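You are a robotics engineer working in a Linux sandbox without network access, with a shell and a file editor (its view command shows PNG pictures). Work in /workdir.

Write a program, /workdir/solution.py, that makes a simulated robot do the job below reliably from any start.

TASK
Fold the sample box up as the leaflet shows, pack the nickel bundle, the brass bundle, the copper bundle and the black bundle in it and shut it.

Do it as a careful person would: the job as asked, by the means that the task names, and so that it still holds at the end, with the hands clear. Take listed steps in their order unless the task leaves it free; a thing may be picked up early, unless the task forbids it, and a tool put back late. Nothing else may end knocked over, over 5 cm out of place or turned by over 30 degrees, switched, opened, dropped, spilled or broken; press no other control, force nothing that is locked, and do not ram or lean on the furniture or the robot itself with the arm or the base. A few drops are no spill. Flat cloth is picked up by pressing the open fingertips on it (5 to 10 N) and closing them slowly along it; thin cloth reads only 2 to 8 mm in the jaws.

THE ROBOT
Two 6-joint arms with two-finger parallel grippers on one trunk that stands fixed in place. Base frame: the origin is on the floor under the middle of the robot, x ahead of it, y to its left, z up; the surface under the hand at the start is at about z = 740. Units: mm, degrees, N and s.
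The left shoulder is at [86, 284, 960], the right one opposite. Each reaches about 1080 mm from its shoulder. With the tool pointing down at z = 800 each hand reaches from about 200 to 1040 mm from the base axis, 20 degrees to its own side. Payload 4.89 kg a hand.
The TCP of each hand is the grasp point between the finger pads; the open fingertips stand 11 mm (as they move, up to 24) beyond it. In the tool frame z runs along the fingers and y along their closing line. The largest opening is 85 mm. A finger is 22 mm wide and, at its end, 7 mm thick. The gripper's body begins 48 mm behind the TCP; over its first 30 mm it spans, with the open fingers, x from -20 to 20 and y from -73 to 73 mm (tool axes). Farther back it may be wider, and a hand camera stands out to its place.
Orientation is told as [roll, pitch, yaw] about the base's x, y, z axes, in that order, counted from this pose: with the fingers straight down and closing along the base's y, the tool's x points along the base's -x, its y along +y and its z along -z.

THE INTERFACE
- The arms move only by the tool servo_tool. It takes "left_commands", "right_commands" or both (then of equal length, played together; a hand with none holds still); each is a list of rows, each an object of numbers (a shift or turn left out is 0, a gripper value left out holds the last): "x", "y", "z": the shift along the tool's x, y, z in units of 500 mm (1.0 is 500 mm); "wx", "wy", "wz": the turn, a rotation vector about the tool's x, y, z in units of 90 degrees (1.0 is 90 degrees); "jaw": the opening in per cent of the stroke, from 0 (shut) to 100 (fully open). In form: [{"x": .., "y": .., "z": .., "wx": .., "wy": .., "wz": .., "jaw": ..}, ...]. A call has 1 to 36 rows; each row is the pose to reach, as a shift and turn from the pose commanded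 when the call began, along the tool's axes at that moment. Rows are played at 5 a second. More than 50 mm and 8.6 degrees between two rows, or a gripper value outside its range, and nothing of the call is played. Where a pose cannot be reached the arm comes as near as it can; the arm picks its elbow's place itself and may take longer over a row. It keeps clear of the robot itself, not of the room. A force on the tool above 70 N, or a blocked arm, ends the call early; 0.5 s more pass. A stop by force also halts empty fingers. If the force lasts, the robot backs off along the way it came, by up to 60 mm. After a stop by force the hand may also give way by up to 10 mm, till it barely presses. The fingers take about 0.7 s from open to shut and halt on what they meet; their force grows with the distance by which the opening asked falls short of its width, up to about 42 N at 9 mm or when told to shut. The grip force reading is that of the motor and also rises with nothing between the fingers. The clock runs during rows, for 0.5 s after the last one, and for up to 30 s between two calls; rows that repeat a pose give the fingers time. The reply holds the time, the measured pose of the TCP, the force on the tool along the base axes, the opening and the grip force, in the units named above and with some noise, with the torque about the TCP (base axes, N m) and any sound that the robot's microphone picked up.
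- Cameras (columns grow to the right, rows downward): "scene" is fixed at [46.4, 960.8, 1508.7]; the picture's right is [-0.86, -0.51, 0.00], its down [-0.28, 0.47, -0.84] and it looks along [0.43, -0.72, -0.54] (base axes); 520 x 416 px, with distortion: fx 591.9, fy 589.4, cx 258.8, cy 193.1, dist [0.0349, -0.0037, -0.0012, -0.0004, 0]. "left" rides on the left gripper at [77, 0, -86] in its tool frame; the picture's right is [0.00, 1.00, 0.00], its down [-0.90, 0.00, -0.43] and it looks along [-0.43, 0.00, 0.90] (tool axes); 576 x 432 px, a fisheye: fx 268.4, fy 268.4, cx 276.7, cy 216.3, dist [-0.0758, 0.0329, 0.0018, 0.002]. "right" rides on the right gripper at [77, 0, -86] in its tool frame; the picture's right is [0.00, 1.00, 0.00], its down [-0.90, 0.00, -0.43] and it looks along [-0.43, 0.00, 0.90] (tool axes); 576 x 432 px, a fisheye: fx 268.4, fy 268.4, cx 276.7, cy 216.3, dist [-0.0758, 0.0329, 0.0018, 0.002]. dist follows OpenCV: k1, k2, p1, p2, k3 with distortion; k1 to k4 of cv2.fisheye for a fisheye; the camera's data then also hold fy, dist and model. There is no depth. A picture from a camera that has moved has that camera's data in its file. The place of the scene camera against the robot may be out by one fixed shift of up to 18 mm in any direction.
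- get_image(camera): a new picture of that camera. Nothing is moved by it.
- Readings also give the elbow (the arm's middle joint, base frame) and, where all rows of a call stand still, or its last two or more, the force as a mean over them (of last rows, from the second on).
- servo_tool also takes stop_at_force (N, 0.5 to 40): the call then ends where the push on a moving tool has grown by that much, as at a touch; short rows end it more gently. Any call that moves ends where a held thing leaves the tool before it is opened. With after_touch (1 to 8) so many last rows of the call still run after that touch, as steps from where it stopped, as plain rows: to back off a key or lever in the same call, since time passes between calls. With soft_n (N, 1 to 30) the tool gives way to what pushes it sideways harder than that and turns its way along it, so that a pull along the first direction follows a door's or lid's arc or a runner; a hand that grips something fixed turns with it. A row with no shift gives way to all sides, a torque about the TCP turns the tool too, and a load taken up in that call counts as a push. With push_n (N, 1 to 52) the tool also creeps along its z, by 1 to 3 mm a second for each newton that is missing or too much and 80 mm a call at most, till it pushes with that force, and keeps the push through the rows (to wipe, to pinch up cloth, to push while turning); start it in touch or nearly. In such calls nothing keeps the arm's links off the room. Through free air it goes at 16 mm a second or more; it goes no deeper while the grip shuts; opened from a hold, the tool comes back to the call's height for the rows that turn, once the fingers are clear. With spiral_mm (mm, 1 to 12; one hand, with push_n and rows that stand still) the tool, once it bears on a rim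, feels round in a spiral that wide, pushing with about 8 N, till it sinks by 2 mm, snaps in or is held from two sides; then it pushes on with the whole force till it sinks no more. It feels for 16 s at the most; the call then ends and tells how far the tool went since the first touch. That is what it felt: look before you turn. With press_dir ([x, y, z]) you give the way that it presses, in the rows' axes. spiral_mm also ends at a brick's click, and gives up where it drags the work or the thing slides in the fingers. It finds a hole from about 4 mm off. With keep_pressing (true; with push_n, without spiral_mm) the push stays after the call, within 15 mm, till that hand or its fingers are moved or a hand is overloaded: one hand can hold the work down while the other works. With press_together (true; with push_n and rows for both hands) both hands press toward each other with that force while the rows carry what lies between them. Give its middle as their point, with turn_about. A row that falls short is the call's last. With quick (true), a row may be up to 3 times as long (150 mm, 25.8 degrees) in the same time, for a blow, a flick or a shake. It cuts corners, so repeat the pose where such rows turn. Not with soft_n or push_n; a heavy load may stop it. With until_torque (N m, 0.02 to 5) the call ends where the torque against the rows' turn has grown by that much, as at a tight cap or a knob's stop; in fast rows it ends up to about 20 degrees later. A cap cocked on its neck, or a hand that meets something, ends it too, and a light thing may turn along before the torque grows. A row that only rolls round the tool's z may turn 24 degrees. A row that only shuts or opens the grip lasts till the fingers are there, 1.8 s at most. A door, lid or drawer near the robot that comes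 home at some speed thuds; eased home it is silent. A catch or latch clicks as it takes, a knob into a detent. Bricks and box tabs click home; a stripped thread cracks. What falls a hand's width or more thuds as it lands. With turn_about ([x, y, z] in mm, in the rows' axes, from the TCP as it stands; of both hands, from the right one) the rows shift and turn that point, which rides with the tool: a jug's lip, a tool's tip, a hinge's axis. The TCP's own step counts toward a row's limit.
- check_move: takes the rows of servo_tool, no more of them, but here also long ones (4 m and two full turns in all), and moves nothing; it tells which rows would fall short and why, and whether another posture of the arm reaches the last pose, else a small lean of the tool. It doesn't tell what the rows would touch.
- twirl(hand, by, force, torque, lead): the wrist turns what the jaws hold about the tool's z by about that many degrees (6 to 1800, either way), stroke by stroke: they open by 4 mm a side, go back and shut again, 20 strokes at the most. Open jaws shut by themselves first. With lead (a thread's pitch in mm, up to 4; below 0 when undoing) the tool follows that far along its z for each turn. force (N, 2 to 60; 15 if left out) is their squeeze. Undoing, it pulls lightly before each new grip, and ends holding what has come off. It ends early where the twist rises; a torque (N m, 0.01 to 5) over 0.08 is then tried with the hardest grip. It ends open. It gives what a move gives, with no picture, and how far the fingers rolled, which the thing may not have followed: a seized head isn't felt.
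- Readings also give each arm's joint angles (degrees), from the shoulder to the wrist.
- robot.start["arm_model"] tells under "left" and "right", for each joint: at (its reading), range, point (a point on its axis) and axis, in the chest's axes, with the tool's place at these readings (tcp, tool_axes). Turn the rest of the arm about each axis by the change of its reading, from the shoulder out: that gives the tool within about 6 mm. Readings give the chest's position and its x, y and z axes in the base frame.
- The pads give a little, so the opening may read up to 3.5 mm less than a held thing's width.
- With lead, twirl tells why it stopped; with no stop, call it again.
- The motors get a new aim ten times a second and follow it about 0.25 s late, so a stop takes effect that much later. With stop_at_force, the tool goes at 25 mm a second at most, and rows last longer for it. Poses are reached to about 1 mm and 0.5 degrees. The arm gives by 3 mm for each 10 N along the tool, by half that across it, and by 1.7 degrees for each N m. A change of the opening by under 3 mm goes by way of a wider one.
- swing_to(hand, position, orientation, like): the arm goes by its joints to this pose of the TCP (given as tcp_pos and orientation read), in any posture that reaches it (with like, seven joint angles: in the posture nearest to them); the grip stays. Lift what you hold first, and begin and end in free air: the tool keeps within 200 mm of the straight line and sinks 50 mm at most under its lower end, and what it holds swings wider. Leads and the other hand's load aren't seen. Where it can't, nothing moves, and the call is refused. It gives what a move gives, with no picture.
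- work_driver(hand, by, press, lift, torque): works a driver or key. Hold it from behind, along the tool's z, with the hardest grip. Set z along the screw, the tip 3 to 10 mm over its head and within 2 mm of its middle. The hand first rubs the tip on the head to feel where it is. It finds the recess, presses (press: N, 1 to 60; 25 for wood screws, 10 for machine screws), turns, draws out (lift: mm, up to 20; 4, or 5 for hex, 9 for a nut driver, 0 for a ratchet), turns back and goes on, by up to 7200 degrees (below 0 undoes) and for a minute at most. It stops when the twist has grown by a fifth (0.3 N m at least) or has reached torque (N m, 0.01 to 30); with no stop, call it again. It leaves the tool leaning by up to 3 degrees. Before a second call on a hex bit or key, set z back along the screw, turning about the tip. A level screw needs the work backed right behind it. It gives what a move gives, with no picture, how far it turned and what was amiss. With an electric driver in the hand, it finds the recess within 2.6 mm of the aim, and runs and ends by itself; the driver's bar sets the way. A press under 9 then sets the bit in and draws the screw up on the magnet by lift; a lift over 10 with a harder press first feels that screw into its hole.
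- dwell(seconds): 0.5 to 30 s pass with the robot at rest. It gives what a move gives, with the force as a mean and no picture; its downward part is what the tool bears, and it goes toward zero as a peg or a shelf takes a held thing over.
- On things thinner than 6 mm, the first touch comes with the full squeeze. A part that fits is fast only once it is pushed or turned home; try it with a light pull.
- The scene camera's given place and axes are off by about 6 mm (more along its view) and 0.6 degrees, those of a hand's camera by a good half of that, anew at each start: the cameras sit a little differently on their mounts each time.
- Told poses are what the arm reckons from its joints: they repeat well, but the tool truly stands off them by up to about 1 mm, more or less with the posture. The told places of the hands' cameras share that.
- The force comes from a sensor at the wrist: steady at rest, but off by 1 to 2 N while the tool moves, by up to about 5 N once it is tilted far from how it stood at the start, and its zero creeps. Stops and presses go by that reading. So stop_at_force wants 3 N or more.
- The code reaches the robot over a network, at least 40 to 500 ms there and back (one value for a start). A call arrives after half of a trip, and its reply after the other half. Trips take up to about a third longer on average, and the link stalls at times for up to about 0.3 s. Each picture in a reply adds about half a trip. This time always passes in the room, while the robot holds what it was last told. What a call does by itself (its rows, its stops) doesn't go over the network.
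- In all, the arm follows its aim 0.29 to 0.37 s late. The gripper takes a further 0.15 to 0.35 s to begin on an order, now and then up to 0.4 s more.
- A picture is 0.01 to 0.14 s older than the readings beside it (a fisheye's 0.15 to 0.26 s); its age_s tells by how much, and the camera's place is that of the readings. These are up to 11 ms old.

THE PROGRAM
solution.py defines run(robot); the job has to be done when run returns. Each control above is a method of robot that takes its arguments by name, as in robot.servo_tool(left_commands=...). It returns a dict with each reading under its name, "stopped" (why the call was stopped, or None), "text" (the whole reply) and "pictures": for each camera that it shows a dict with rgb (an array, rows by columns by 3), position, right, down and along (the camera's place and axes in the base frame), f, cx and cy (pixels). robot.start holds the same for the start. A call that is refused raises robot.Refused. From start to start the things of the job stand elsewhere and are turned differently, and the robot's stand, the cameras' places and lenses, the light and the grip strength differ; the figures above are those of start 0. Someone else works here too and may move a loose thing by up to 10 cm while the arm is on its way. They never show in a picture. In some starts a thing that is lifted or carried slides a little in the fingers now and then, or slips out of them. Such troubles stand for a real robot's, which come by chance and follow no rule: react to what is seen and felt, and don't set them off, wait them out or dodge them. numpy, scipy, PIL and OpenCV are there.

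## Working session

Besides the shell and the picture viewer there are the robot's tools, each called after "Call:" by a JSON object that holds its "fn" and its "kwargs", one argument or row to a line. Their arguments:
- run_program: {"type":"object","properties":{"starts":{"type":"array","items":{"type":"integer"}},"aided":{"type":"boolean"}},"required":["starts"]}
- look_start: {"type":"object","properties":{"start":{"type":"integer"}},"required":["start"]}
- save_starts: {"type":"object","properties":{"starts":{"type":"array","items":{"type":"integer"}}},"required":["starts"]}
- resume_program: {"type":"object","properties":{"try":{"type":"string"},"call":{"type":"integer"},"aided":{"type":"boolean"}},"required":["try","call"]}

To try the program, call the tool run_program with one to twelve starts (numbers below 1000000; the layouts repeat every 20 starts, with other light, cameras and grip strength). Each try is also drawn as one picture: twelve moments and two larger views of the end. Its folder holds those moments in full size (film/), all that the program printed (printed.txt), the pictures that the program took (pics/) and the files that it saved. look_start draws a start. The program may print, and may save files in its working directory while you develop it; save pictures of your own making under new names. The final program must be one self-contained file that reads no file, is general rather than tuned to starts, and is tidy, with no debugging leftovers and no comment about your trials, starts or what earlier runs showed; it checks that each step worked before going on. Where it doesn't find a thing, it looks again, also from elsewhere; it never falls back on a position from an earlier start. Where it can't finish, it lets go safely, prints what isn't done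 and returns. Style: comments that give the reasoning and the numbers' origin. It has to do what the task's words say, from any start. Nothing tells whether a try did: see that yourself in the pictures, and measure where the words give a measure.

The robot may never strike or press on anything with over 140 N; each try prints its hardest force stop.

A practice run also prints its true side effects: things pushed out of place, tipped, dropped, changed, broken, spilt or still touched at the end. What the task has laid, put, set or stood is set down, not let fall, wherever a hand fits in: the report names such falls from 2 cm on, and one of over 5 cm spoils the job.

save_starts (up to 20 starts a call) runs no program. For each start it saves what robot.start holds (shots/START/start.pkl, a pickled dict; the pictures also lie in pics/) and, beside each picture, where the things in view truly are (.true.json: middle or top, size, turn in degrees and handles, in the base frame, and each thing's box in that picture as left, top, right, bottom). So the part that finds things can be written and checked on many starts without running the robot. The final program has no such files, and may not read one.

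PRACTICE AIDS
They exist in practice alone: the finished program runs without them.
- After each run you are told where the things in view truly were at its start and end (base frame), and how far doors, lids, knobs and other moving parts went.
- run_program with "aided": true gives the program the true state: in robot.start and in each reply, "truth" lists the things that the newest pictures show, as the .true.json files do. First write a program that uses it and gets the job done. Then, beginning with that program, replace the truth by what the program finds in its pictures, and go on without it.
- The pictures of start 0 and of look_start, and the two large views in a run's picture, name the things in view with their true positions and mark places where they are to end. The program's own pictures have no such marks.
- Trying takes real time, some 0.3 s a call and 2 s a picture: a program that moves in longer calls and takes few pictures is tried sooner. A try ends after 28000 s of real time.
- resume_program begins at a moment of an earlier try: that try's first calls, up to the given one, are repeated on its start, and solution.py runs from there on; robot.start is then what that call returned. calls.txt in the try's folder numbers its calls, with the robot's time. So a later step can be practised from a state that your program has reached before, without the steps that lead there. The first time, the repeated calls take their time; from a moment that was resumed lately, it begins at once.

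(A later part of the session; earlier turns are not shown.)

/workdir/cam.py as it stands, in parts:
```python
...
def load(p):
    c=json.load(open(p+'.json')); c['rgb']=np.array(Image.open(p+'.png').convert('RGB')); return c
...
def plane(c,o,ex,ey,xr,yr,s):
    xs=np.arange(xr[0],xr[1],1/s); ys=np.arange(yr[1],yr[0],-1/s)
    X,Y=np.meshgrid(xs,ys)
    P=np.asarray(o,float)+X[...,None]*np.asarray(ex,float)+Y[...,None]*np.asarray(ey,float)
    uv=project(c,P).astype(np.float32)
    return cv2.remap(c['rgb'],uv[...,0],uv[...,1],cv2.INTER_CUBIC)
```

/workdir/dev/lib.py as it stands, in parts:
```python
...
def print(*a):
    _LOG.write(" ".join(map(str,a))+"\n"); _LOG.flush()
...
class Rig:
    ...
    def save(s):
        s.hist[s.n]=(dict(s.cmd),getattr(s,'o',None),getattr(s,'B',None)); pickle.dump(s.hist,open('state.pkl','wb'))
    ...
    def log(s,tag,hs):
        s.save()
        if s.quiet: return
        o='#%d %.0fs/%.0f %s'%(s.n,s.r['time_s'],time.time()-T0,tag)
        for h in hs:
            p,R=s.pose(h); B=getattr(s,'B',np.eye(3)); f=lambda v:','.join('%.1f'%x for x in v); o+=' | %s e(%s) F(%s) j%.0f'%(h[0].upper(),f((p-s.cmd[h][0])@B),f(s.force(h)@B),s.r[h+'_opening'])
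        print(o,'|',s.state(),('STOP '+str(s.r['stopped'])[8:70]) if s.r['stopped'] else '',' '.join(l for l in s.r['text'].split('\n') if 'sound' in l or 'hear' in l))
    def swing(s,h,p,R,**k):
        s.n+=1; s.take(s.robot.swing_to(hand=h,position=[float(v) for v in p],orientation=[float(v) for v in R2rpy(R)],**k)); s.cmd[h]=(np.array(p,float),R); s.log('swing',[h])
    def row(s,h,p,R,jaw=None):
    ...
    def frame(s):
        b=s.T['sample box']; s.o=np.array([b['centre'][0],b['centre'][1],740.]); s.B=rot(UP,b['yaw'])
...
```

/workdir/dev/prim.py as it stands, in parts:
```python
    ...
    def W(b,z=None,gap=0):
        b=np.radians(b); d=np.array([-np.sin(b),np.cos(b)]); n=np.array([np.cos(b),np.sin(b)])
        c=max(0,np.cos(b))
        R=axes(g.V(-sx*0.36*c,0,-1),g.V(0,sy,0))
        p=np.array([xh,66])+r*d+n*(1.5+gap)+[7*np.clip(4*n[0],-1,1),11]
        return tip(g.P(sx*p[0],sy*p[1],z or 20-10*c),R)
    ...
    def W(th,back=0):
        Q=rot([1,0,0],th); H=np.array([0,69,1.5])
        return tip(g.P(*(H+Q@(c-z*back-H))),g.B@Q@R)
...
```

View /workdir/pics/t.png

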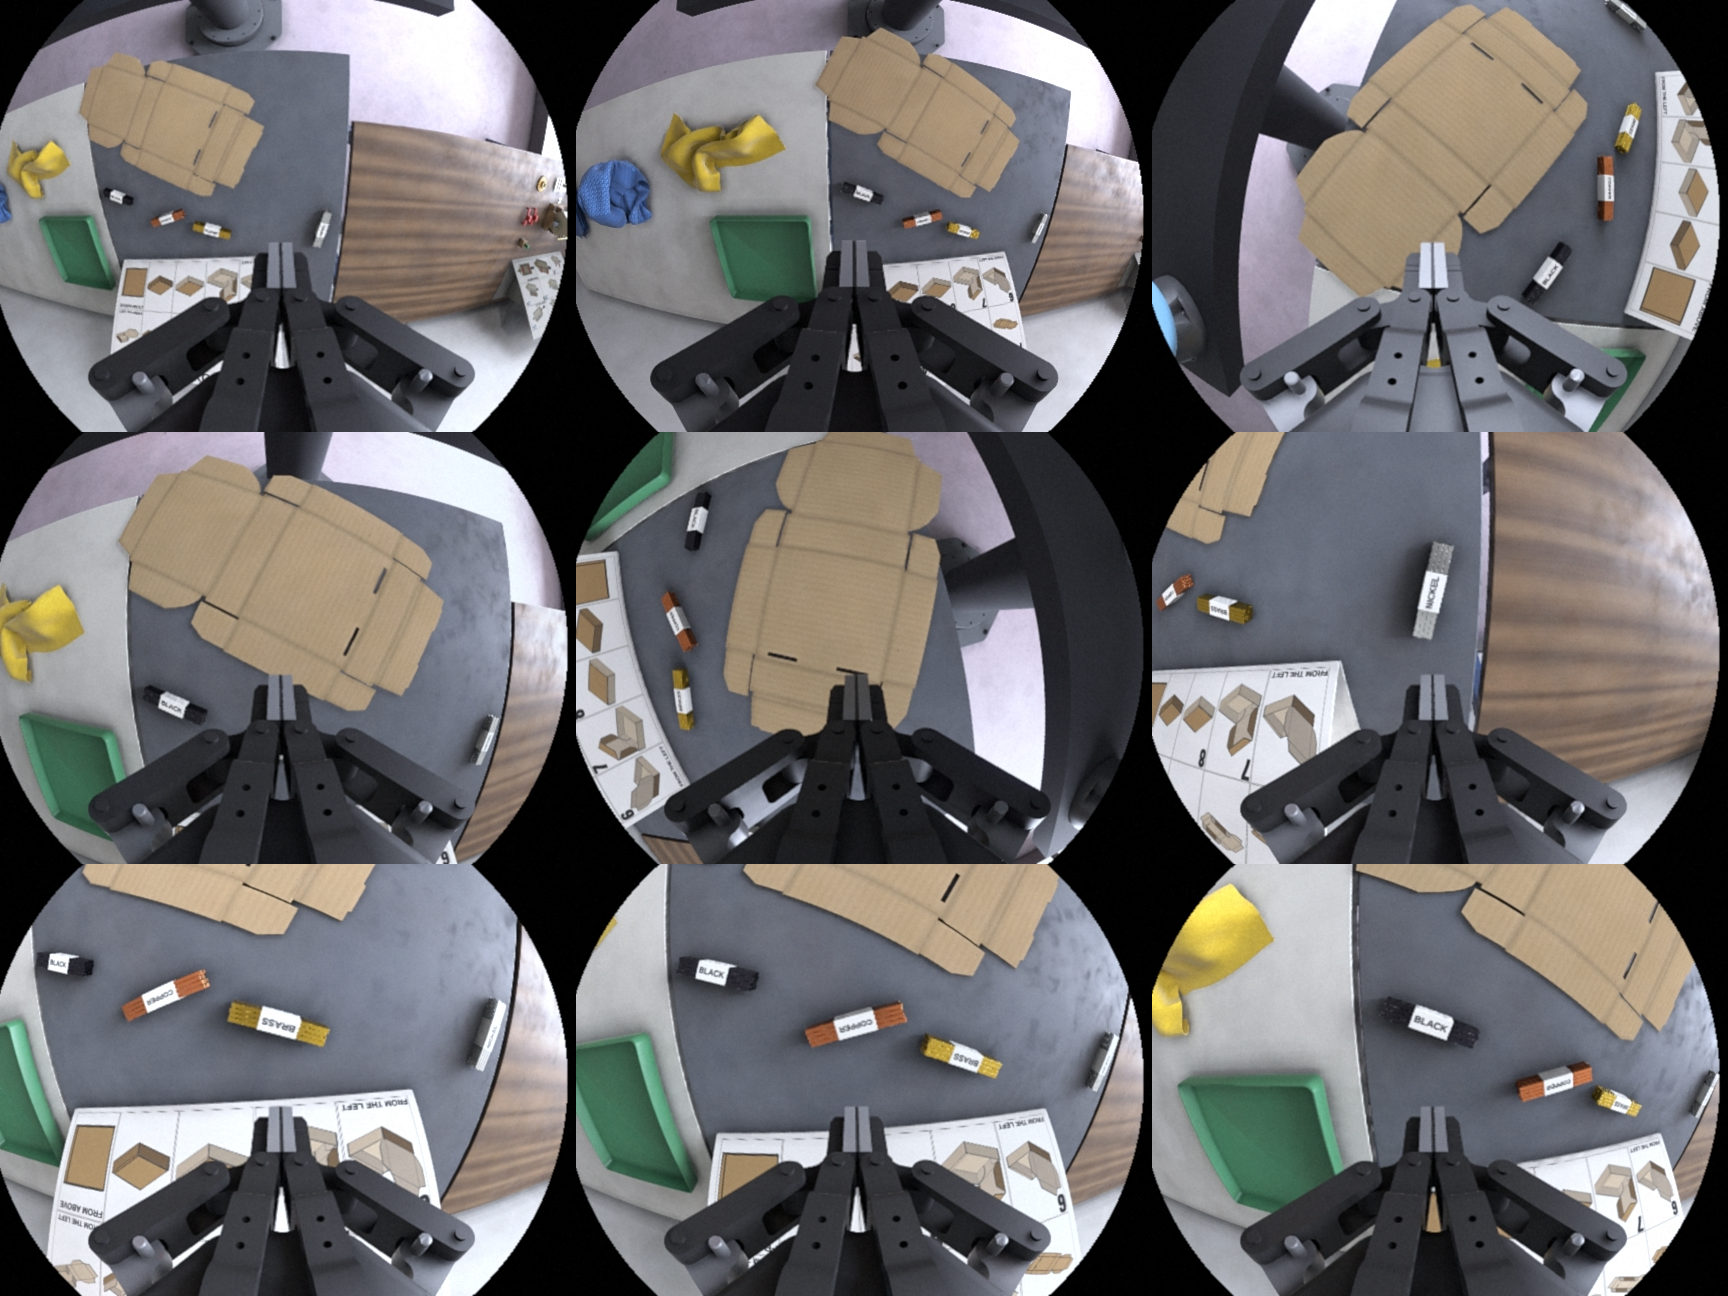

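```bash
mkdir -p /workdir/src; cd /workdir/src; cat > a_model.py <<'E'
"""Fold the sample box, pack the four bundles in it and shut it.

Lengths are in mm, angles in degrees, forces in N. Most places are given in the box's own frame:
its origin is on the table under the middle of the base, Y runs toward the lid, X across toward the
robot, Z up. The "front" hand is the one at the front wall's end, the "rear" hand the one at the lid's.
"""
import copy
import re

import cv2
import numpy as np
from scipy.optimize import least_squares, linear_sum_assignment
from scipy.spatial.transform import Rotation

UP = np.array([0.0, 0.0, 1.0])
TABLE = 740.0                       # height of the work surface
SIDE = {"left": 1, "right": -1}     # the sign of y on each arm's side


class Unfinished(Exception):
    """A step did not work, and trying it again did not help."""


def unit(v):
    v = np.asarray(v, float)
    return v / np.linalg.norm(v, axis=-1, keepdims=True)


def spoke(angle):
    return np.array([np.cos(np.radians(angle)), np.sin(np.radians(angle))])


def turn(axis, angle):
    return Rotation.from_rotvec(unit(axis) * np.radians(angle)).as_matrix()


def wrap(angle):
    return (angle + 180) % 360 - 180


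# ---------------------------------------------------------------------------------------------------
# The box: fourteen stiff panels joined by creases, measured on pictures of the flat blank
# ---------------------------------------------------------------------------------------------------
CARD = 3.0  # thickness; the creases turn about lines half-way up


def both_halves(half):
    return half + [(-x, y) for x, y in half[::-1]]


# name: (the panel that it hangs on, a point of the crease, the way out from the crease, outline)
PANELS = {
    "base": (None, (0, 0), (0, 1), both_halves([(76.5, -69), (76.5, 69)])),
    "front wall": ("base", (0, -69), (0, -1), both_halves([(77.5, -69), (77.5, -112)])),
    "wall top": ("front wall", (0, -112), (0, -1), both_halves([(73, -112), (73, -119)])),
    "inner wall": ("wall top", (0, -119), (0, -1),
                   both_halves([(73, -119), (71, -160), (58, -160), (58, -163), (26, -163), (26, -160)])),
    "back wall": ("base", (0, 69), (0, 1), both_halves([(77, 69), (77, 112)])),
    "lid": ("back wall", (0, 112), (0, 1), both_halves([(72, 112), (72, 240)])),
    "flap": ("lid", (0, 240), (0, 1), both_halves([(67, 240), (55, 276)])),
}
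FLANKS = {"near": 1, "far": -1}
for flank, sign in FLANKS.items():
    for part, parent, (hinge_x, hinge_y), (out_x, out_y), outline in (
            ("side", "base", (76.5, 0), (1, 0), [(76.5, -66), (120, -66), (120, 66), (76.5, 66)]),
            ("front ear", flank + " side", (0, -66), (0, -1),
             [(79.5, -66), (79.5, -120), (108, -120), (118, -100), (118, -66)]),
            ("back ear", flank + " side", (0, 66), (0, 1),
             [(79.5, 66), (79.5, 117), (108, 117), (118, 97), (118, 66)]),
            ("wing", "lid", (72, 0), (1, 0), [(72, 120), (95, 130), (107.5, 157), (107.5, 222), (72, 234)])):
        PANELS[f"{flank} {part}"] = (parent, (sign * hinge_x, hinge_y), (sign * out_x, out_y),
                                     [(sign * x, y) for x, y in outline])


class Box:
    """Where the box lies (x, y and the heading of its Y) and how far each crease is bent."""

    def __init__(self, place):
        self.place = np.array(place, float)
        self.handed = -1 if spoke(self.place[2])[1] > 0 else 1  # mirrors X so that it points at the robot
        self.bend = dict.fromkeys(PANELS, 0.0)

    def changed(self, place=None, bend=()):
        other = copy.deepcopy(self)
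        other.place = np.array(self.place if place is None else place, float)
        other.bend.update(bend)
        return other

    def axes(self):
        c, s = spoke(self.place[2])
        return np.array([[self.handed * s, -self.handed * c, 0], [c, s, 0], UP])

    def vector(self, v):
        return np.asarray(v, float) @ self.axes()

    def point(self, p):
        return self.vector(p) + [self.place[0], self.place[1], TABLE]

    def local(self, p):
        return (np.asarray(p, float) - self.point((0, 0, 0))) @ self.axes().T

    def panels(self):
        """Each panel's corners half-way through the card, and its normal, in the box's frame."""
        moves, placed = {None: (np.eye(3), np.zeros(3))}, {}
        for name, (parent, hinge, out, outline) in PANELS.items():
            own, hinge = turn(np.cross((*out, 0), UP), self.bend[name]), np.array([*hinge, CARD / 2])
            rotation, shift = moves[parent]
            moves[name] = rotation, shift = rotation @ own, rotation @ (hinge - own @ hinge) + shift
            placed[name] = np.c_[outline, np.full(len(outline), CARD / 2)] @ rotation.T + shift, rotation[:, 2]
        return placed


E
cat > b_vision.py <<'E'
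# ---------------------------------------------------------------------------------------------------
# Seeing
# ---------------------------------------------------------------------------------------------------
LENS = np.array([77.0, 0.0, -86.0])  # a hand camera's place in the tool frame
SHUT = 23.5                          # how far the shut fingertips stand beyond the TCP


def gripper_covers(p, opening):
    """Whether points (tool frame) lie within the gripper's outline, with 5 mm to spare.

    From the fingertips back it widens by 0.65 mm a side for each mm, up to the body's 73 mm.
    """
    behind = SHUT + 5 - p[..., 2]
    return (behind > 0) & (abs(p[..., 1]) < np.minimum(opening / 2 + 12 + 0.65 * behind, 80))


class View:
    """One picture of a hand camera, with the camera's place put right by its calibration."""

    def __init__(self, picture, hand, tool, opening, correction=np.zeros(6)):
        self.picture, self.hand, self.tool, self.opening = picture, hand, tool, opening
        self.mount(correction)

    def mount(self, correction):
        """The correction is a shift (mm) and a turn (degrees) in the camera's own axes."""
        told = np.array([self.picture[k] for k in ("right", "down", "along")], float)
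        self.eye = np.asarray(self.picture["position"], float) + correction[:3] @ told
        self.axes = Rotation.from_rotvec(np.radians(correction[3:])).as_matrix() @ told

    def flatten(self, grid, height=0.0):
        """The picture laid on a level plane, and where it shows the scene, not the gripper or the lens's rim."""
        rays = grid.points(height) - self.eye
        x, y, z = np.moveaxis(rays @ self.axes.T, -1, 0)
        r = np.hypot(x, y) + 1e-9
        angle = np.arctan2(r, z)
        scale = angle * (1 + sum(k * angle ** (2 * i + 2) for i, k in enumerate(self.picture["dist"]))) / r
        u = (self.picture["cx"] + self.picture["f"] * x * scale).astype(np.float32)
        v = (self.picture["cy"] + self.picture["fy"] * y * scale).astype(np.float32)
        rgb = np.asarray(self.picture["rgb"], np.float32)
        seen = (angle < 1.04) & (u > 1) & (u < rgb.shape[1] - 2) & (v > 1) & (v < rgb.shape[0] - 2)
        own = rays @ self.tool
        for face in (20, -11):  # the planes of the gripper's face toward the camera and of the fingers' far one
            steps = (face - LENS[0]) / np.minimum(own[..., :1], -1e-6)
            seen &= ~gripper_covers(LENS + own * steps, self.opening)
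        return cv2.remap(rgb, u, v, cv2.INTER_LINEAR), seen

    def cast(self, points, height=0.0):
        """Where the lines of sight through these points meet a level plane."""
        rays = points - self.eye
        return (self.eye + rays * (TABLE + height - self.eye[2]) / np.minimum(rays[..., 2:], -1))[..., :2]


class Grid:
    """A square raster on the table, centred on a point."""

    def __init__(self, middle, half, cell):
        self.cell, self.size = cell, 2 * int(half / cell) + 1
        self.corner = np.asarray(middle[:2], float) - cell * (self.size // 2)

    def points(self, height):
        x, y = np.meshgrid(*(start + self.cell * np.arange(self.size) for start in self.corner))
        return np.stack([x, y, np.full(x.shape, TABLE + height)], -1)

    def read(self, image, xy):
        at = ((xy - self.corner) / self.cell).astype(np.float32).reshape(len(xy), -1, 2)
        values = cv2.remap(np.asarray(image, np.float32), at[..., 0], at[..., 1], cv2.INTER_LINEAR)
        return values.reshape(xy.shape[:-1] + image.shape[2:])

    def draw(self, polygons):
        mask = np.zeros((self.size, self.size), np.uint8)
        for polygon in polygons:
            cv2.fillPoly(mask, [np.round((polygon - self.corner) / self.cell * 8).astype(np.int32)], 1, shift=3)
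        return mask.astype(np.float32)


def warmth(rgb):
    """log(red / blue): about 0.5 higher on the tan card than on the grey table, in light and in shade."""
    return np.log((rgb[..., 0] + 6) / (rgb[..., 2] + 6))


def silhouette(view, box, grid):
    return grid.draw(view.cast(box.point(corners + normal * face))
                     for corners, normal in box.panels().values() for face in (-CARD / 2, CARD / 2))


def search_box(view, box, within, headings):
    """The coarse place of the box: where its silhouette is most warm inside and cool just outside."""
    cell, half = 4.0, 340
    scene, small = Grid(box.place, half + within, cell), Grid(box.place, half, cell)
    rgb, seen = view.flatten(scene)
    warm = warmth(rgb)
    # Clipping keeps things that are far warmer than card (brass, a yellow cloth) from counting for more.
    cool = np.percentile(warm[seen], 25)
    warm = np.where(seen, np.clip(warm - cool, 0.1, 0.45), 0.27).astype(np.float32) - 0.27
    best = (-np.inf, None)
    for heading in headings:
        mask = silhouette(view, box.changed([*box.place[:2], heading]), small)
        rim = mask - cv2.GaussianBlur(mask, (0, 0), 12 / cell)
        scores = cv2.matchTemplate(warm, rim, cv2.TM_CCORR) / abs(rim).sum()
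        _, score, _, at = cv2.minMaxLoc(scores)
        if score > best[0]:
            best = score, [*(box.place[:2] + cell * (np.array(at) - len(scores) // 2)), heading]
    return best[1]


class Edges:
    """The card's outline in one view, found by looking across the model's silhouette."""

    def __init__(self, view, box, names, span):
        self.view = view
        grid = Grid(box.point((0, 55, 0)), 300, 1.0)
        rgb, seen = view.flatten(grid)
        points, along, outward = self.samples(box, names)
        spot = view.cast(box.point(points))
        tangent = unit(view.cast(box.point(points + along)) - spot)
        normal = tangent @ [[0, 1], [-1, 0]]
        normal *= np.sign(np.sum(normal * (view.cast(box.point(points + outward)) - spot), 1))[:, None]
        steps = np.arange(-span - 4, span + 4.1, 0.5)
        line = spot[:, None] + normal[:, None] * steps[:, None]
        mask = grid.read(silhouette(view, box, grid), line)
        usable = ((mask[:, steps > 2.4].max(1) < 0.5) & (mask[:, (steps < -2) & (steps > -6)].min(1) > 0.5)
                  & (grid.read(seen, line).min(1) > 0.9))
        # Red minus blue mixes linearly in a blurred edge, so its steepest fall is the edge's place.
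        profile = grid.read(rgb, line)
        fall = -np.gradient(cv2.GaussianBlur(profile[..., 0] - profile[..., 2], (9, 1), 1.5), axis=1)
        peak, rows = fall[:, 8:-8].argmax(1) + 8, np.arange(len(points))
        before, at, after = (fall[rows, peak + k] for k in (-1, 0, 1))
        offset = steps[peak] + 0.5 * np.clip((after - before) / (2 * (2 * at - before - after) + 1e-9), -1, 1)
        found = usable & (warmth(profile[rows, peak - 7]) - warmth(profile[rows, peak + 7]) > 0.2)
        hits = np.c_[spot + normal * offset[:, None], np.full(len(spot), TABLE)]
        self.expected = usable.sum()
        self.points, self.along = points[found], along[found]
        self.rays = unit(hits[found] - view.eye) @ view.axes.T  # camera frame, so a calibration can move them

    def samples(self, box, names):
        """Points 5 mm apart on the panels' rims, each on the face that bounds the card from this eye."""
        eye, rows = box.local(self.view.eye), []
        for name, (corners, normal) in box.panels().items():
            if name not in names:
                continue
            for a, b in zip(corners, np.roll(corners, -1, 0)):
                along, length = unit(b - a), np.linalg.norm(b - a)
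                out = np.cross(along, normal)
                out *= np.sign(out @ (a - corners.mean(0)))
                for p in a + along * np.arange(4, length - 3.9, 5)[:, None]:
                    face = -np.sign((eye - p) @ normal) * np.sign((eye - p) @ out)
                    rows.append((p + normal * face * CARD / 2, along, out))
        return np.array(rows).transpose(1, 0, 2)

    def misses(self, box):
        """By how many mm each line of sight passes its edge of the model."""
        across = unit(np.cross(box.vector(self.along), self.rays @ self.view.axes))
        return np.sum((box.point(self.points) - self.view.eye) * across, 1)


def fit_box(views, box, names=PANELS, corrections=None):
    """Refine the box's place on the edges of the named panels; with `corrections`, the cameras too.

    Returns the box and the share of the expected edge points that lie within 1.5 mm of the model.
    """
    hands = sorted(corrections or ())

    def misses(values):
        for view in views if hands else ():
            view.mount(values[3:].reshape(-1, 6)[hands.index(view.hand)])
        trial.place = values[:3]
        # Weak pulls: the box toward where it was, the cameras toward their told mounts (4 mm, 0.4 degrees).
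        pulls = np.r_[(values[:3] - box.place) * 0.05, values[3:] * np.tile([0.15] * 3 + [1.5] * 3, len(hands))]
        return np.concatenate([e.misses(trial) for e in edges] + [pulls])

    trial, values = box.changed(), np.concatenate([box.place] + [corrections[hand] for hand in hands])
    for span, tolerance in ((12, 2.0), (6, 1.0), (3, 0.6)):
        edges = [Edges(view, trial, names, span) for view in views]
        values = least_squares(misses, values, loss="cauchy", f_scale=tolerance).x
        left = misses(values)[:-len(values)]
    for hand, correction in zip(hands, values[3:].reshape(-1, 6)):
        corrections[hand] = correction
    return trial, np.sum(abs(left) < 1.5) / max(40, sum(e.expected for e in edges))


E
cat > /workdir/vt.py <<'E'
import sys,glob,json,os,time
exec(''.join(open('/workdir/src/'+f).read() for f in('a_model.py','b_vision.py')))
from PIL import Image
np.set_printoptions(precision=2,suppress=True,linewidth=180)
NOM=np.array([[0,1,0],[-.9026,0,-.4306],[-.4306,0,.9026]])
def loadview(p,opening=0,corr=np.zeros(6)):
    c=json.load(open(p[:-4]+'.json')); c['rgb']=np.array(Image.open(p).convert('RGB'))
    A=np.array([c['right'],c['down'],c['along']]); v=View(c,p.split('_')[-1][:-4],A.T@NOM,opening,corr); v.name=os.path.basename(p); return v
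def overlay(view,box,half=260,cell=0.8,mid=(0,55,0),height=0):
    g=Grid(box.point(mid),half,cell); rgb,seen=view.flatten(g,height); im=(rgb*(0.4+0.6*seen[...,None])).astype(np.uint8).copy()
    for c,n in box.panels().values():
        cv2.polylines(im,[np.round((view.cast(box.point(c+n*1.5),height)-g.corner)/cell*8).astype(np.int32)],True,(0,0,255),1,cv2.LINE_AA,3)
    return im
def montage(ims,n=3,f='/workdir/pics/t.png'):
    h,w=ims[0].shape[:2]; W=Image.new('RGB',(w*n,h*((len(ims)+n-1)//n)))
    for i,m in enumerate(ims): W.paste(Image.fromarray(m),(i%n*w,i//n*h))
    W.save(f)
E
cd /workdir; cat > t1.py <<'E'
from vt import *
import pickle
out={}
for s,tr in((13,(446,-1,153)),(0,(458,-19,-35)),(17,(323,-87,-174))):
    V=[loadview(p) for p in sorted(glob.glob('runs/030_start%d/pics/*.png'%s)) if '000_' not in p]
    t=time.time()
    for v in V[:2]:
        pl=search_box(v,Box((420,0,90)),260,range(0,360,4)); b,q=fit_box([v],Box(pl)); print(s,np.array(pl),b.place,q,time.time()-t)
    C={'left':np.zeros(6),'right':np.zeros(6)}
    U=V[2:5]+V[9:12]
    b,q=fit_box(U,b,corrections=C); print('true',tr[0],tr[1],(tr[2]+90)%360,'fit',b.place,q,C,time.time()-t)
    for v in U: bb,q=fit_box([v],b); e=Edges(v,b,PANELS,3); print('  ',v.name,bb.place-b.place,round(q,2),e.expected,len(e.points),e.misses(b).std().round(2))
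    out[s]=(b.place,C)
pickle.dump(out,open('cal030.pkl','wb'))
montage([overlay(v,b) for v in U])
E
python t1.py
```

```text
13 [448.   4. 244.] [449.15   2.77 243.37] 0.3782608695652174 0.5615613460540771
13 [444.  -4. 244.] [446.28  -0.5  242.94] 0.5739130434782609 1.0585482120513916
true 446 -1 243 fit [446.96  -0.54 242.76] 0.9529190207156308 {'left': array([ 2.2 , -0.52, -7.47,  0.21,  0.6 , -0.29]), 'right': array([-0.86,  5.15, -3.68, -0.5 , -0.05, -0.25])} 2.0838913917541504
   007_left.png [ 0.55  0.66 -0.01] 0.96 180 179 0.72
   010_left.png [0.1  0.03 0.05] 0.96 195 195 0.61
   012_left.png [ 0.05 -0.57 -0.  ] 0.93 154 152 0.72
   026_right.png [-0.33  0.08 -0.  ] 0.95 153 151 0.64
   029_right.png [ 0.03 -0.06 -0.04] 0.94 197 197 0.61
   031_right.png [-0.53 -0.55 -0.02] 0.99 183 183 0.62
0 [456. -24.  56.] [456.81 -21.63  54.54] 0.9504504504504504 0.4454610347747803
0 [460. -20.  56.] [458.87 -20.32  54.7 ] 0.8695652173913043 0.8949539661407471
true 458 -19 55 fit [457.59 -18.82  54.13] 0.9495798319327731 {'left': array([ 4.25, -0.13,  0.18, -0.1 ,  0.45, -0.24]), 'right': array([-0.93, -0.72, -2.54, -0.19, -0.02, -0.6 ])} 1.8723218441009521
   007_left.png [0.55 0.01 0.01] 0.93 189 187 0.76
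   010_left.png [-0.07 -0.16  0.02] 0.96 189 186 0.51
   012_left.png [ 0.05 -0.32 -0.01] 0.96 158 156 0.57
   026_right.png [0.07 0.88 0.04] 0.97 158 156 0.71
   028_right.png [-0.06  0.01  0.02] 0.97 188 185 0.48
   031_right.png [-0.32 -0.11  0.02] 0.95 188 187 0.65
17 [324. -92. 276.] [322.77 -90.73 276.11] 0.5822222222222222 0.47792506217956543
17 [320. -84. 276.] [319.47 -82.88 276.19] 0.8874458874458875 0.9282028675079346
true 323 -87 276 fit [322.24 -86.43 277.37] 0.9201154956689124 {'left': array([ 6.93, -2.24, -4.84,  0.24, -0.01,  1.16]), 'right': array([ 3.93,  2.74,  1.69, -0.12,  0.38,  1.47])} 1.946051836013794
   007_left.png [ 0.18  0.28 -0.02] 0.94 149 148 0.72
   009_left.png [ 0.05  0.16 -0.01] 0.92 214 205 0.67
   012_left.png [ 0.23 -0.95  0.1 ] 0.92 165 162 0.81
   025_right.png [-0.29  0.47  0.01] 0.96 154 154 0.64
   028_right.png [ 0.07 -0.12 -0.03] 0.95 216 213 0.6
   030_right.png [-0.14 -0.12 -0.01] 0.95 147 147 0.62
```

```bash
cd /workdir; cat > t2.py <<'E'
from vt import *
import pickle
cal=pickle.load(open('cal030.pkl','rb'))
acc=0;w=0
for s in(13,0,17):
    pl,C=cal[s]; b=Box(pl)
    V=[loadview(p) for p in sorted(glob.glob('runs/030_start%d/pics/*.png'%s)) if '000_' not in p]
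    for v in V[2:5]+V[9:12]:
        v.mount(C[v.hand]); bb,_=fit_box([v],b)
        class G:
            def points(self,h):
                X,Y=np.meshgrid(np.arange(0,135,.25),np.arange(-175,290,.25)); return bb.point(np.stack([X*sg,Y,X*0+h],-1))
        for sg in(1,-1):
            rgb,seen=v.flatten(G(),3); m=seen[...,None]*1.; acc=acc+rgb*m/rgb[seen].mean()*120; w=w+m
im=np.clip(acc/np.maximum(w,1e-6),0,255).astype(np.uint8).copy()
for n,(p,h,o,ol) in PANELS.items():
    cv2.polylines(im,[np.round((np.array(ol)-[0,-175])*4*8).astype(np.int32)],True,(0,0,255),1,cv2.LINE_8,3)
for x in range(0,135,10): cv2.line(im,(x*4,0),(x*4,12),(255,255,0)); cv2.putText(im,str(x),(x*4,24),0,0.4,(255,255,0))
for y in range(-170,290,10): cv2.line(im,(525,(y+175)*4),(540,(y+175)*4),(255,255,0)); cv2.putText(im,str(y),(495,(y+175)*4),0,0.4,(255,255,0))
Image.fromarray(np.hstack([im[:620],im[620:1240],im[1240:1860]])).save('pics/t.png')
E
python t2.py
```

```text
(no output)
```

View /workdir/pics/t.png

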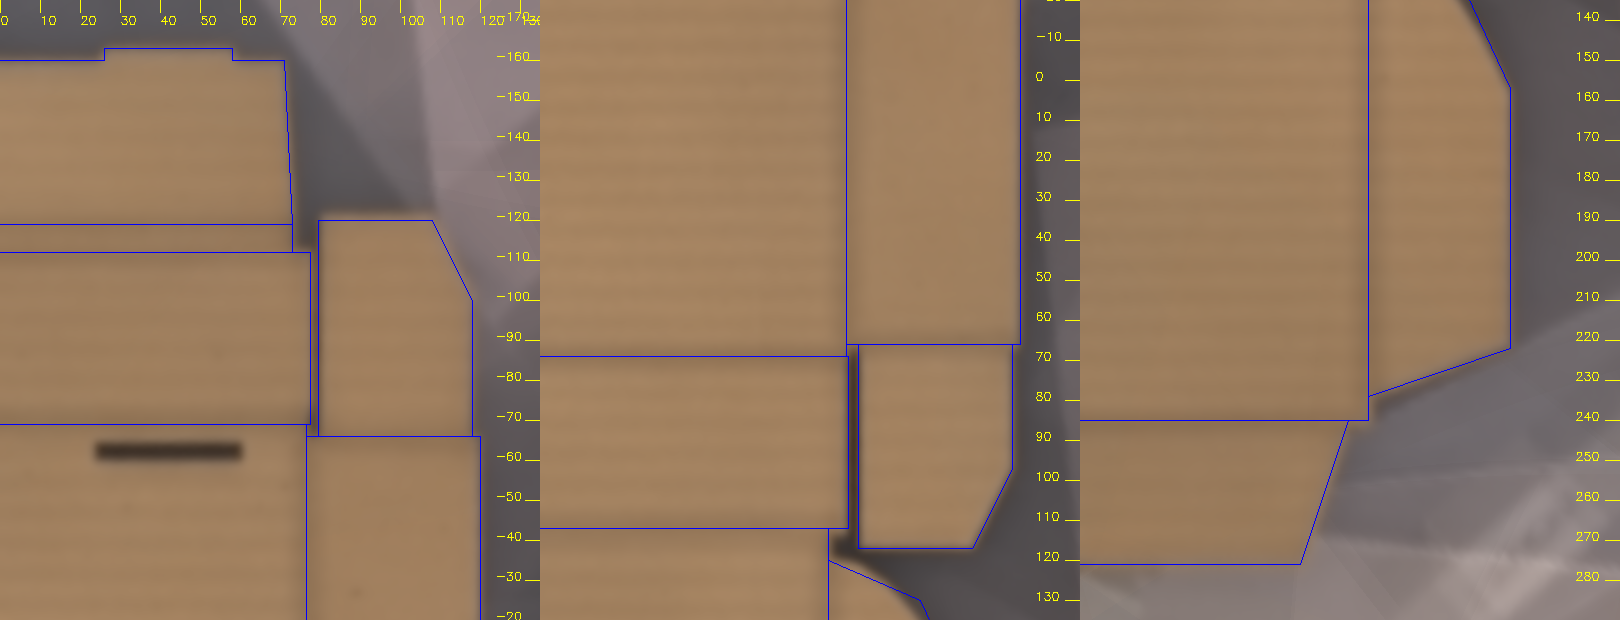

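```bash
cd /workdir; cat > t3.py <<'E'
from vt import *
import pickle,collections
cal=pickle.load(open('cal030.pkl','rb'))
R=collections.defaultdict(list)
for s,tr in((13,(446,-1,243)),(0,(458,-19,55)),(17,(323,-87,276))):
    pl,C=cal[s]; b=Box(pl)
    V=[loadview(p) for p in sorted(glob.glob('runs/030_start%d/pics/*.png'%s)) if '000_' not in p]
    for U in (V[:5]+V[9:12],V[:12]):
        C={'left':np.zeros(6),'right':np.zeros(6)}
        b,q=fit_box(U,b,corrections=C); print(b.place-tr,q,C)
    for v in U:
        e=Edges(v,b,PANELS,3); 
        if len(e.points)<20: continue
        m=e.misses(b); ac=unit(np.cross(b.vector(e.along),e.rays@v.axes))@b.axes().T
        out=np.sign(np.sum(ac[:,:2]*(e.points[:,:2]-[0,55]),1))
        print('   ',v.name,len(m),'bias %.2f'%np.mean(-m*out),(fit_box([v],b)[0].place-b.place))
        for p,a,mm,o in zip(e.points,e.along,m,out): R[(round(abs(a[0]),2),int(round((abs(p[0]) if abs(a[0])<.1 else p[1])/(1 if abs(a[0])<.1 or abs(a[0])>.99 else 60))),p[2]>1)].append(-mm*o)
for k in sorted(R):
    if len(R[k])>15: print(k,len(R[k]),'%.2f'%np.median(R[k]),end=' | ')
E
python t3.py
```

```text
[ 0.87  0.68 -0.08] 0.9373350923482849 {'left': array([ 0.92, -1.88, -7.95,  0.45,  0.36, -0.17]), 'right': array([ 0.24,  3.03, -4.61, -0.11,  0.08, -0.06])}
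[0.84 0.85 0.08] 0.9301014656144306 {'left': array([-0.13, -0.05, -7.22,  0.18,  0.19, -0.07]), 'right': array([-0.05,  2.59, -4.8 , -0.02, -0.  ,  0.05])}
    002_left.png 215 bias -0.19 [-0.19 -0.13  0.1 ]
    003_right.png 226 bias 0.05 [-0.2  -0.09 -0.03]
    007_left.png 180 bias 0.08 [0.46 0.49 0.03]
    010_left.png 194 bias -0.19 [ 0.45 -0.12  0.06]
    012_left.png 155 bias -0.13 [ 0.31 -0.31 -0.02]
    015_left.png 37 bias 0.14 [ 0.48 -0.66  0.16]
    017_left.png 59 bias 0.23 [ 0.2   0.59 -0.02]
    020_left.png 70 bias -0.03 [-0.2   0.21 -0.02]
    022_left.png 89 bias -0.18 [-0.1   0.25 -0.02]
    026_right.png 152 bias -0.01 [-0.2   0.1  -0.11]
    029_right.png 195 bias 0.01 [ 0.16 -0.09 -0.05]
    031_right.png 181 bias 0.04 [-0.89 -1.35 -0.14]
[-0.25  0.08 -0.52] 0.9316522893165229 {'left': array([ 2.35, -2.61, -0.92,  0.32,  0.03,  0.04]), 'right': array([ 0.49, -2.41, -3.26,  0.09,  0.1 , -0.25])}
[-0.15  0.07 -0.36] 0.9120699071545604 {'left': array([ 2.18, -1.7 , -0.03,  0.15,  0.01,  0.17]), 'right': array([ 0.68, -3.02, -3.53,  0.2 ,  0.09, -0.12])}
    002_left.png 218 bias -0.26 [-0.77 -1.15  0.05]
    003_right.png 210 bias 0.03 [-0.24 -0.01 -0.06]
    007_left.png 184 bias 0.03 [0.63 0.03 0.07]
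    010_left.png 185 bias -0.24 [ 0.44 -0.05  0.08]
    012_left.png 153 bias -0.34 [ 0.35 -0.55  0.01]
    015_left.png 82 bias 0.28 [ 0.49 -0.17  0.01]
    017_left.png 81 bias -0.37 [-1.16  0.68  0.04]
    019_left.png 57 bias -0.21 [-0.04  0.34  0.1 ]
    022_left.png 90 bias -0.22 [0.23 1.08 0.11]
    026_right.png 156 bias -0.26 [ 0.1   0.72 -0.09]
    028_right.png 185 bias 0.10 [0.07 0.12 0.02]
    031_right.png 186 bias 0.13 [-0.59 -0.27 -0.12]
[0.09 0.63 0.41] 0.875751503006012 {'left': array([ 4.62, -3.86, -5.48,  0.54, -0.11,  0.21]), 'right': array([1.75, 0.84, 0.79, 0.25, 0.34, 0.43])}
[0.07 0.63 0.42] 0.850920245398773 {'left': array([ 4.55, -3.18, -5.02,  0.44, -0.13,  0.22]), 'right': array([1.71, 0.81, 0.8 , 0.25, 0.33, 0.44])}
    002_left.png 166 bias -0.47 [-0.16 -0.86  0.  ]
    003_right.png 223 bias -0.33 [-0.51 -0.08 -0.01]
    007_left.png 146 bias -0.49 [ 0.18 -0.07  0.03]
    009_left.png 209 bias -0.11 [0.21 0.49 0.07]
    012_left.png 164 bias 0.07 [ 0.23 -0.71  0.17]
    016_left.png 60 bias 0.10 [-0.09  1.16  0.08]
    021_left.png 64 bias -1.70 [-2.05 -2.81 -0.08]
    025_right.png 154 bias -0.11 [-0.21  0.46  0.03]
    028_right.png 213 bias 0.06 [ 0.3   0.02 -0.07]
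    030_right.png 145 bias -0.00 [-0.04 -0.39 -0.1 ]
(np.float64(0.0), 72, np.True_) 45 1.06 | (np.float64(0.0), 108, np.False_) 72 -0.74 | (np.float64(0.0), 108, np.True_) 485 -0.17 | (np.float64(0.0), 118, np.False_) 91 -0.20 | (np.float64(0.0), 118, np.True_) 454 -0.15 | (np.float64(0.0), 120, np.False_) 205 -0.30 | (np.float64(0.0), 120, np.True_) 1035 -0.17 | (np.float64(0.05), 71, np.True_) 48 0.10 | (np.float64(0.05), 72, np.False_) 28 0.19 | (np.float64(0.05), 72, np.True_) 133 0.41 | (np.float64(0.05), 73, np.True_) 56 0.64 | (np.float64(0.32), 4, np.False_) 27 0.42 | (np.float64(0.32), 4, np.True_) 196 0.58 | (np.float64(0.32), 5, np.True_) 32 0.40 | (np.float64(0.42), 2, np.False_) 56 -1.77 | (np.float64(0.42), 2, np.True_) 132 -1.59 | (np.float64(0.42), 3, np.True_) 33 -0.79 | (np.float64(0.45), -2, np.True_) 115 0.16 | (np.float64(0.45), 2, np.True_) 138 -0.07 | (np.float64(0.92), 2, np.False_) 70 -0.11 | (np.float64(0.92), 2, np.True_) 41 -0.36 | (np.float64(0.95), 4, np.True_) 233 -0.13 | (np.float64(1.0), -163, np.False_) 26 -0.32 | (np.float64(1.0), -163, np.True_) 155 -0.11 | (np.float64(1.0), -160, np.False_) 38 -0.26 | (np.float64(1.0), -160, np.True_) 216 -0.07 | (np.float64(1.0), -120, np.False_) 45 1.20 | (np.float64(1.0), -120, np.True_) 180 1.09 | (np.float64(1.0), 117, np.False_) 66 0.21 | (np.float64(1.0), 117, np.True_) 141 0.12 | (np.float64(1.0), 240, np.True_) 25 1.49 | (np.float64(1.0), 276, np.False_) 21 -0.16 | (np.float64(1.0), 276, np.True_) 362 -0.04 | 
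```

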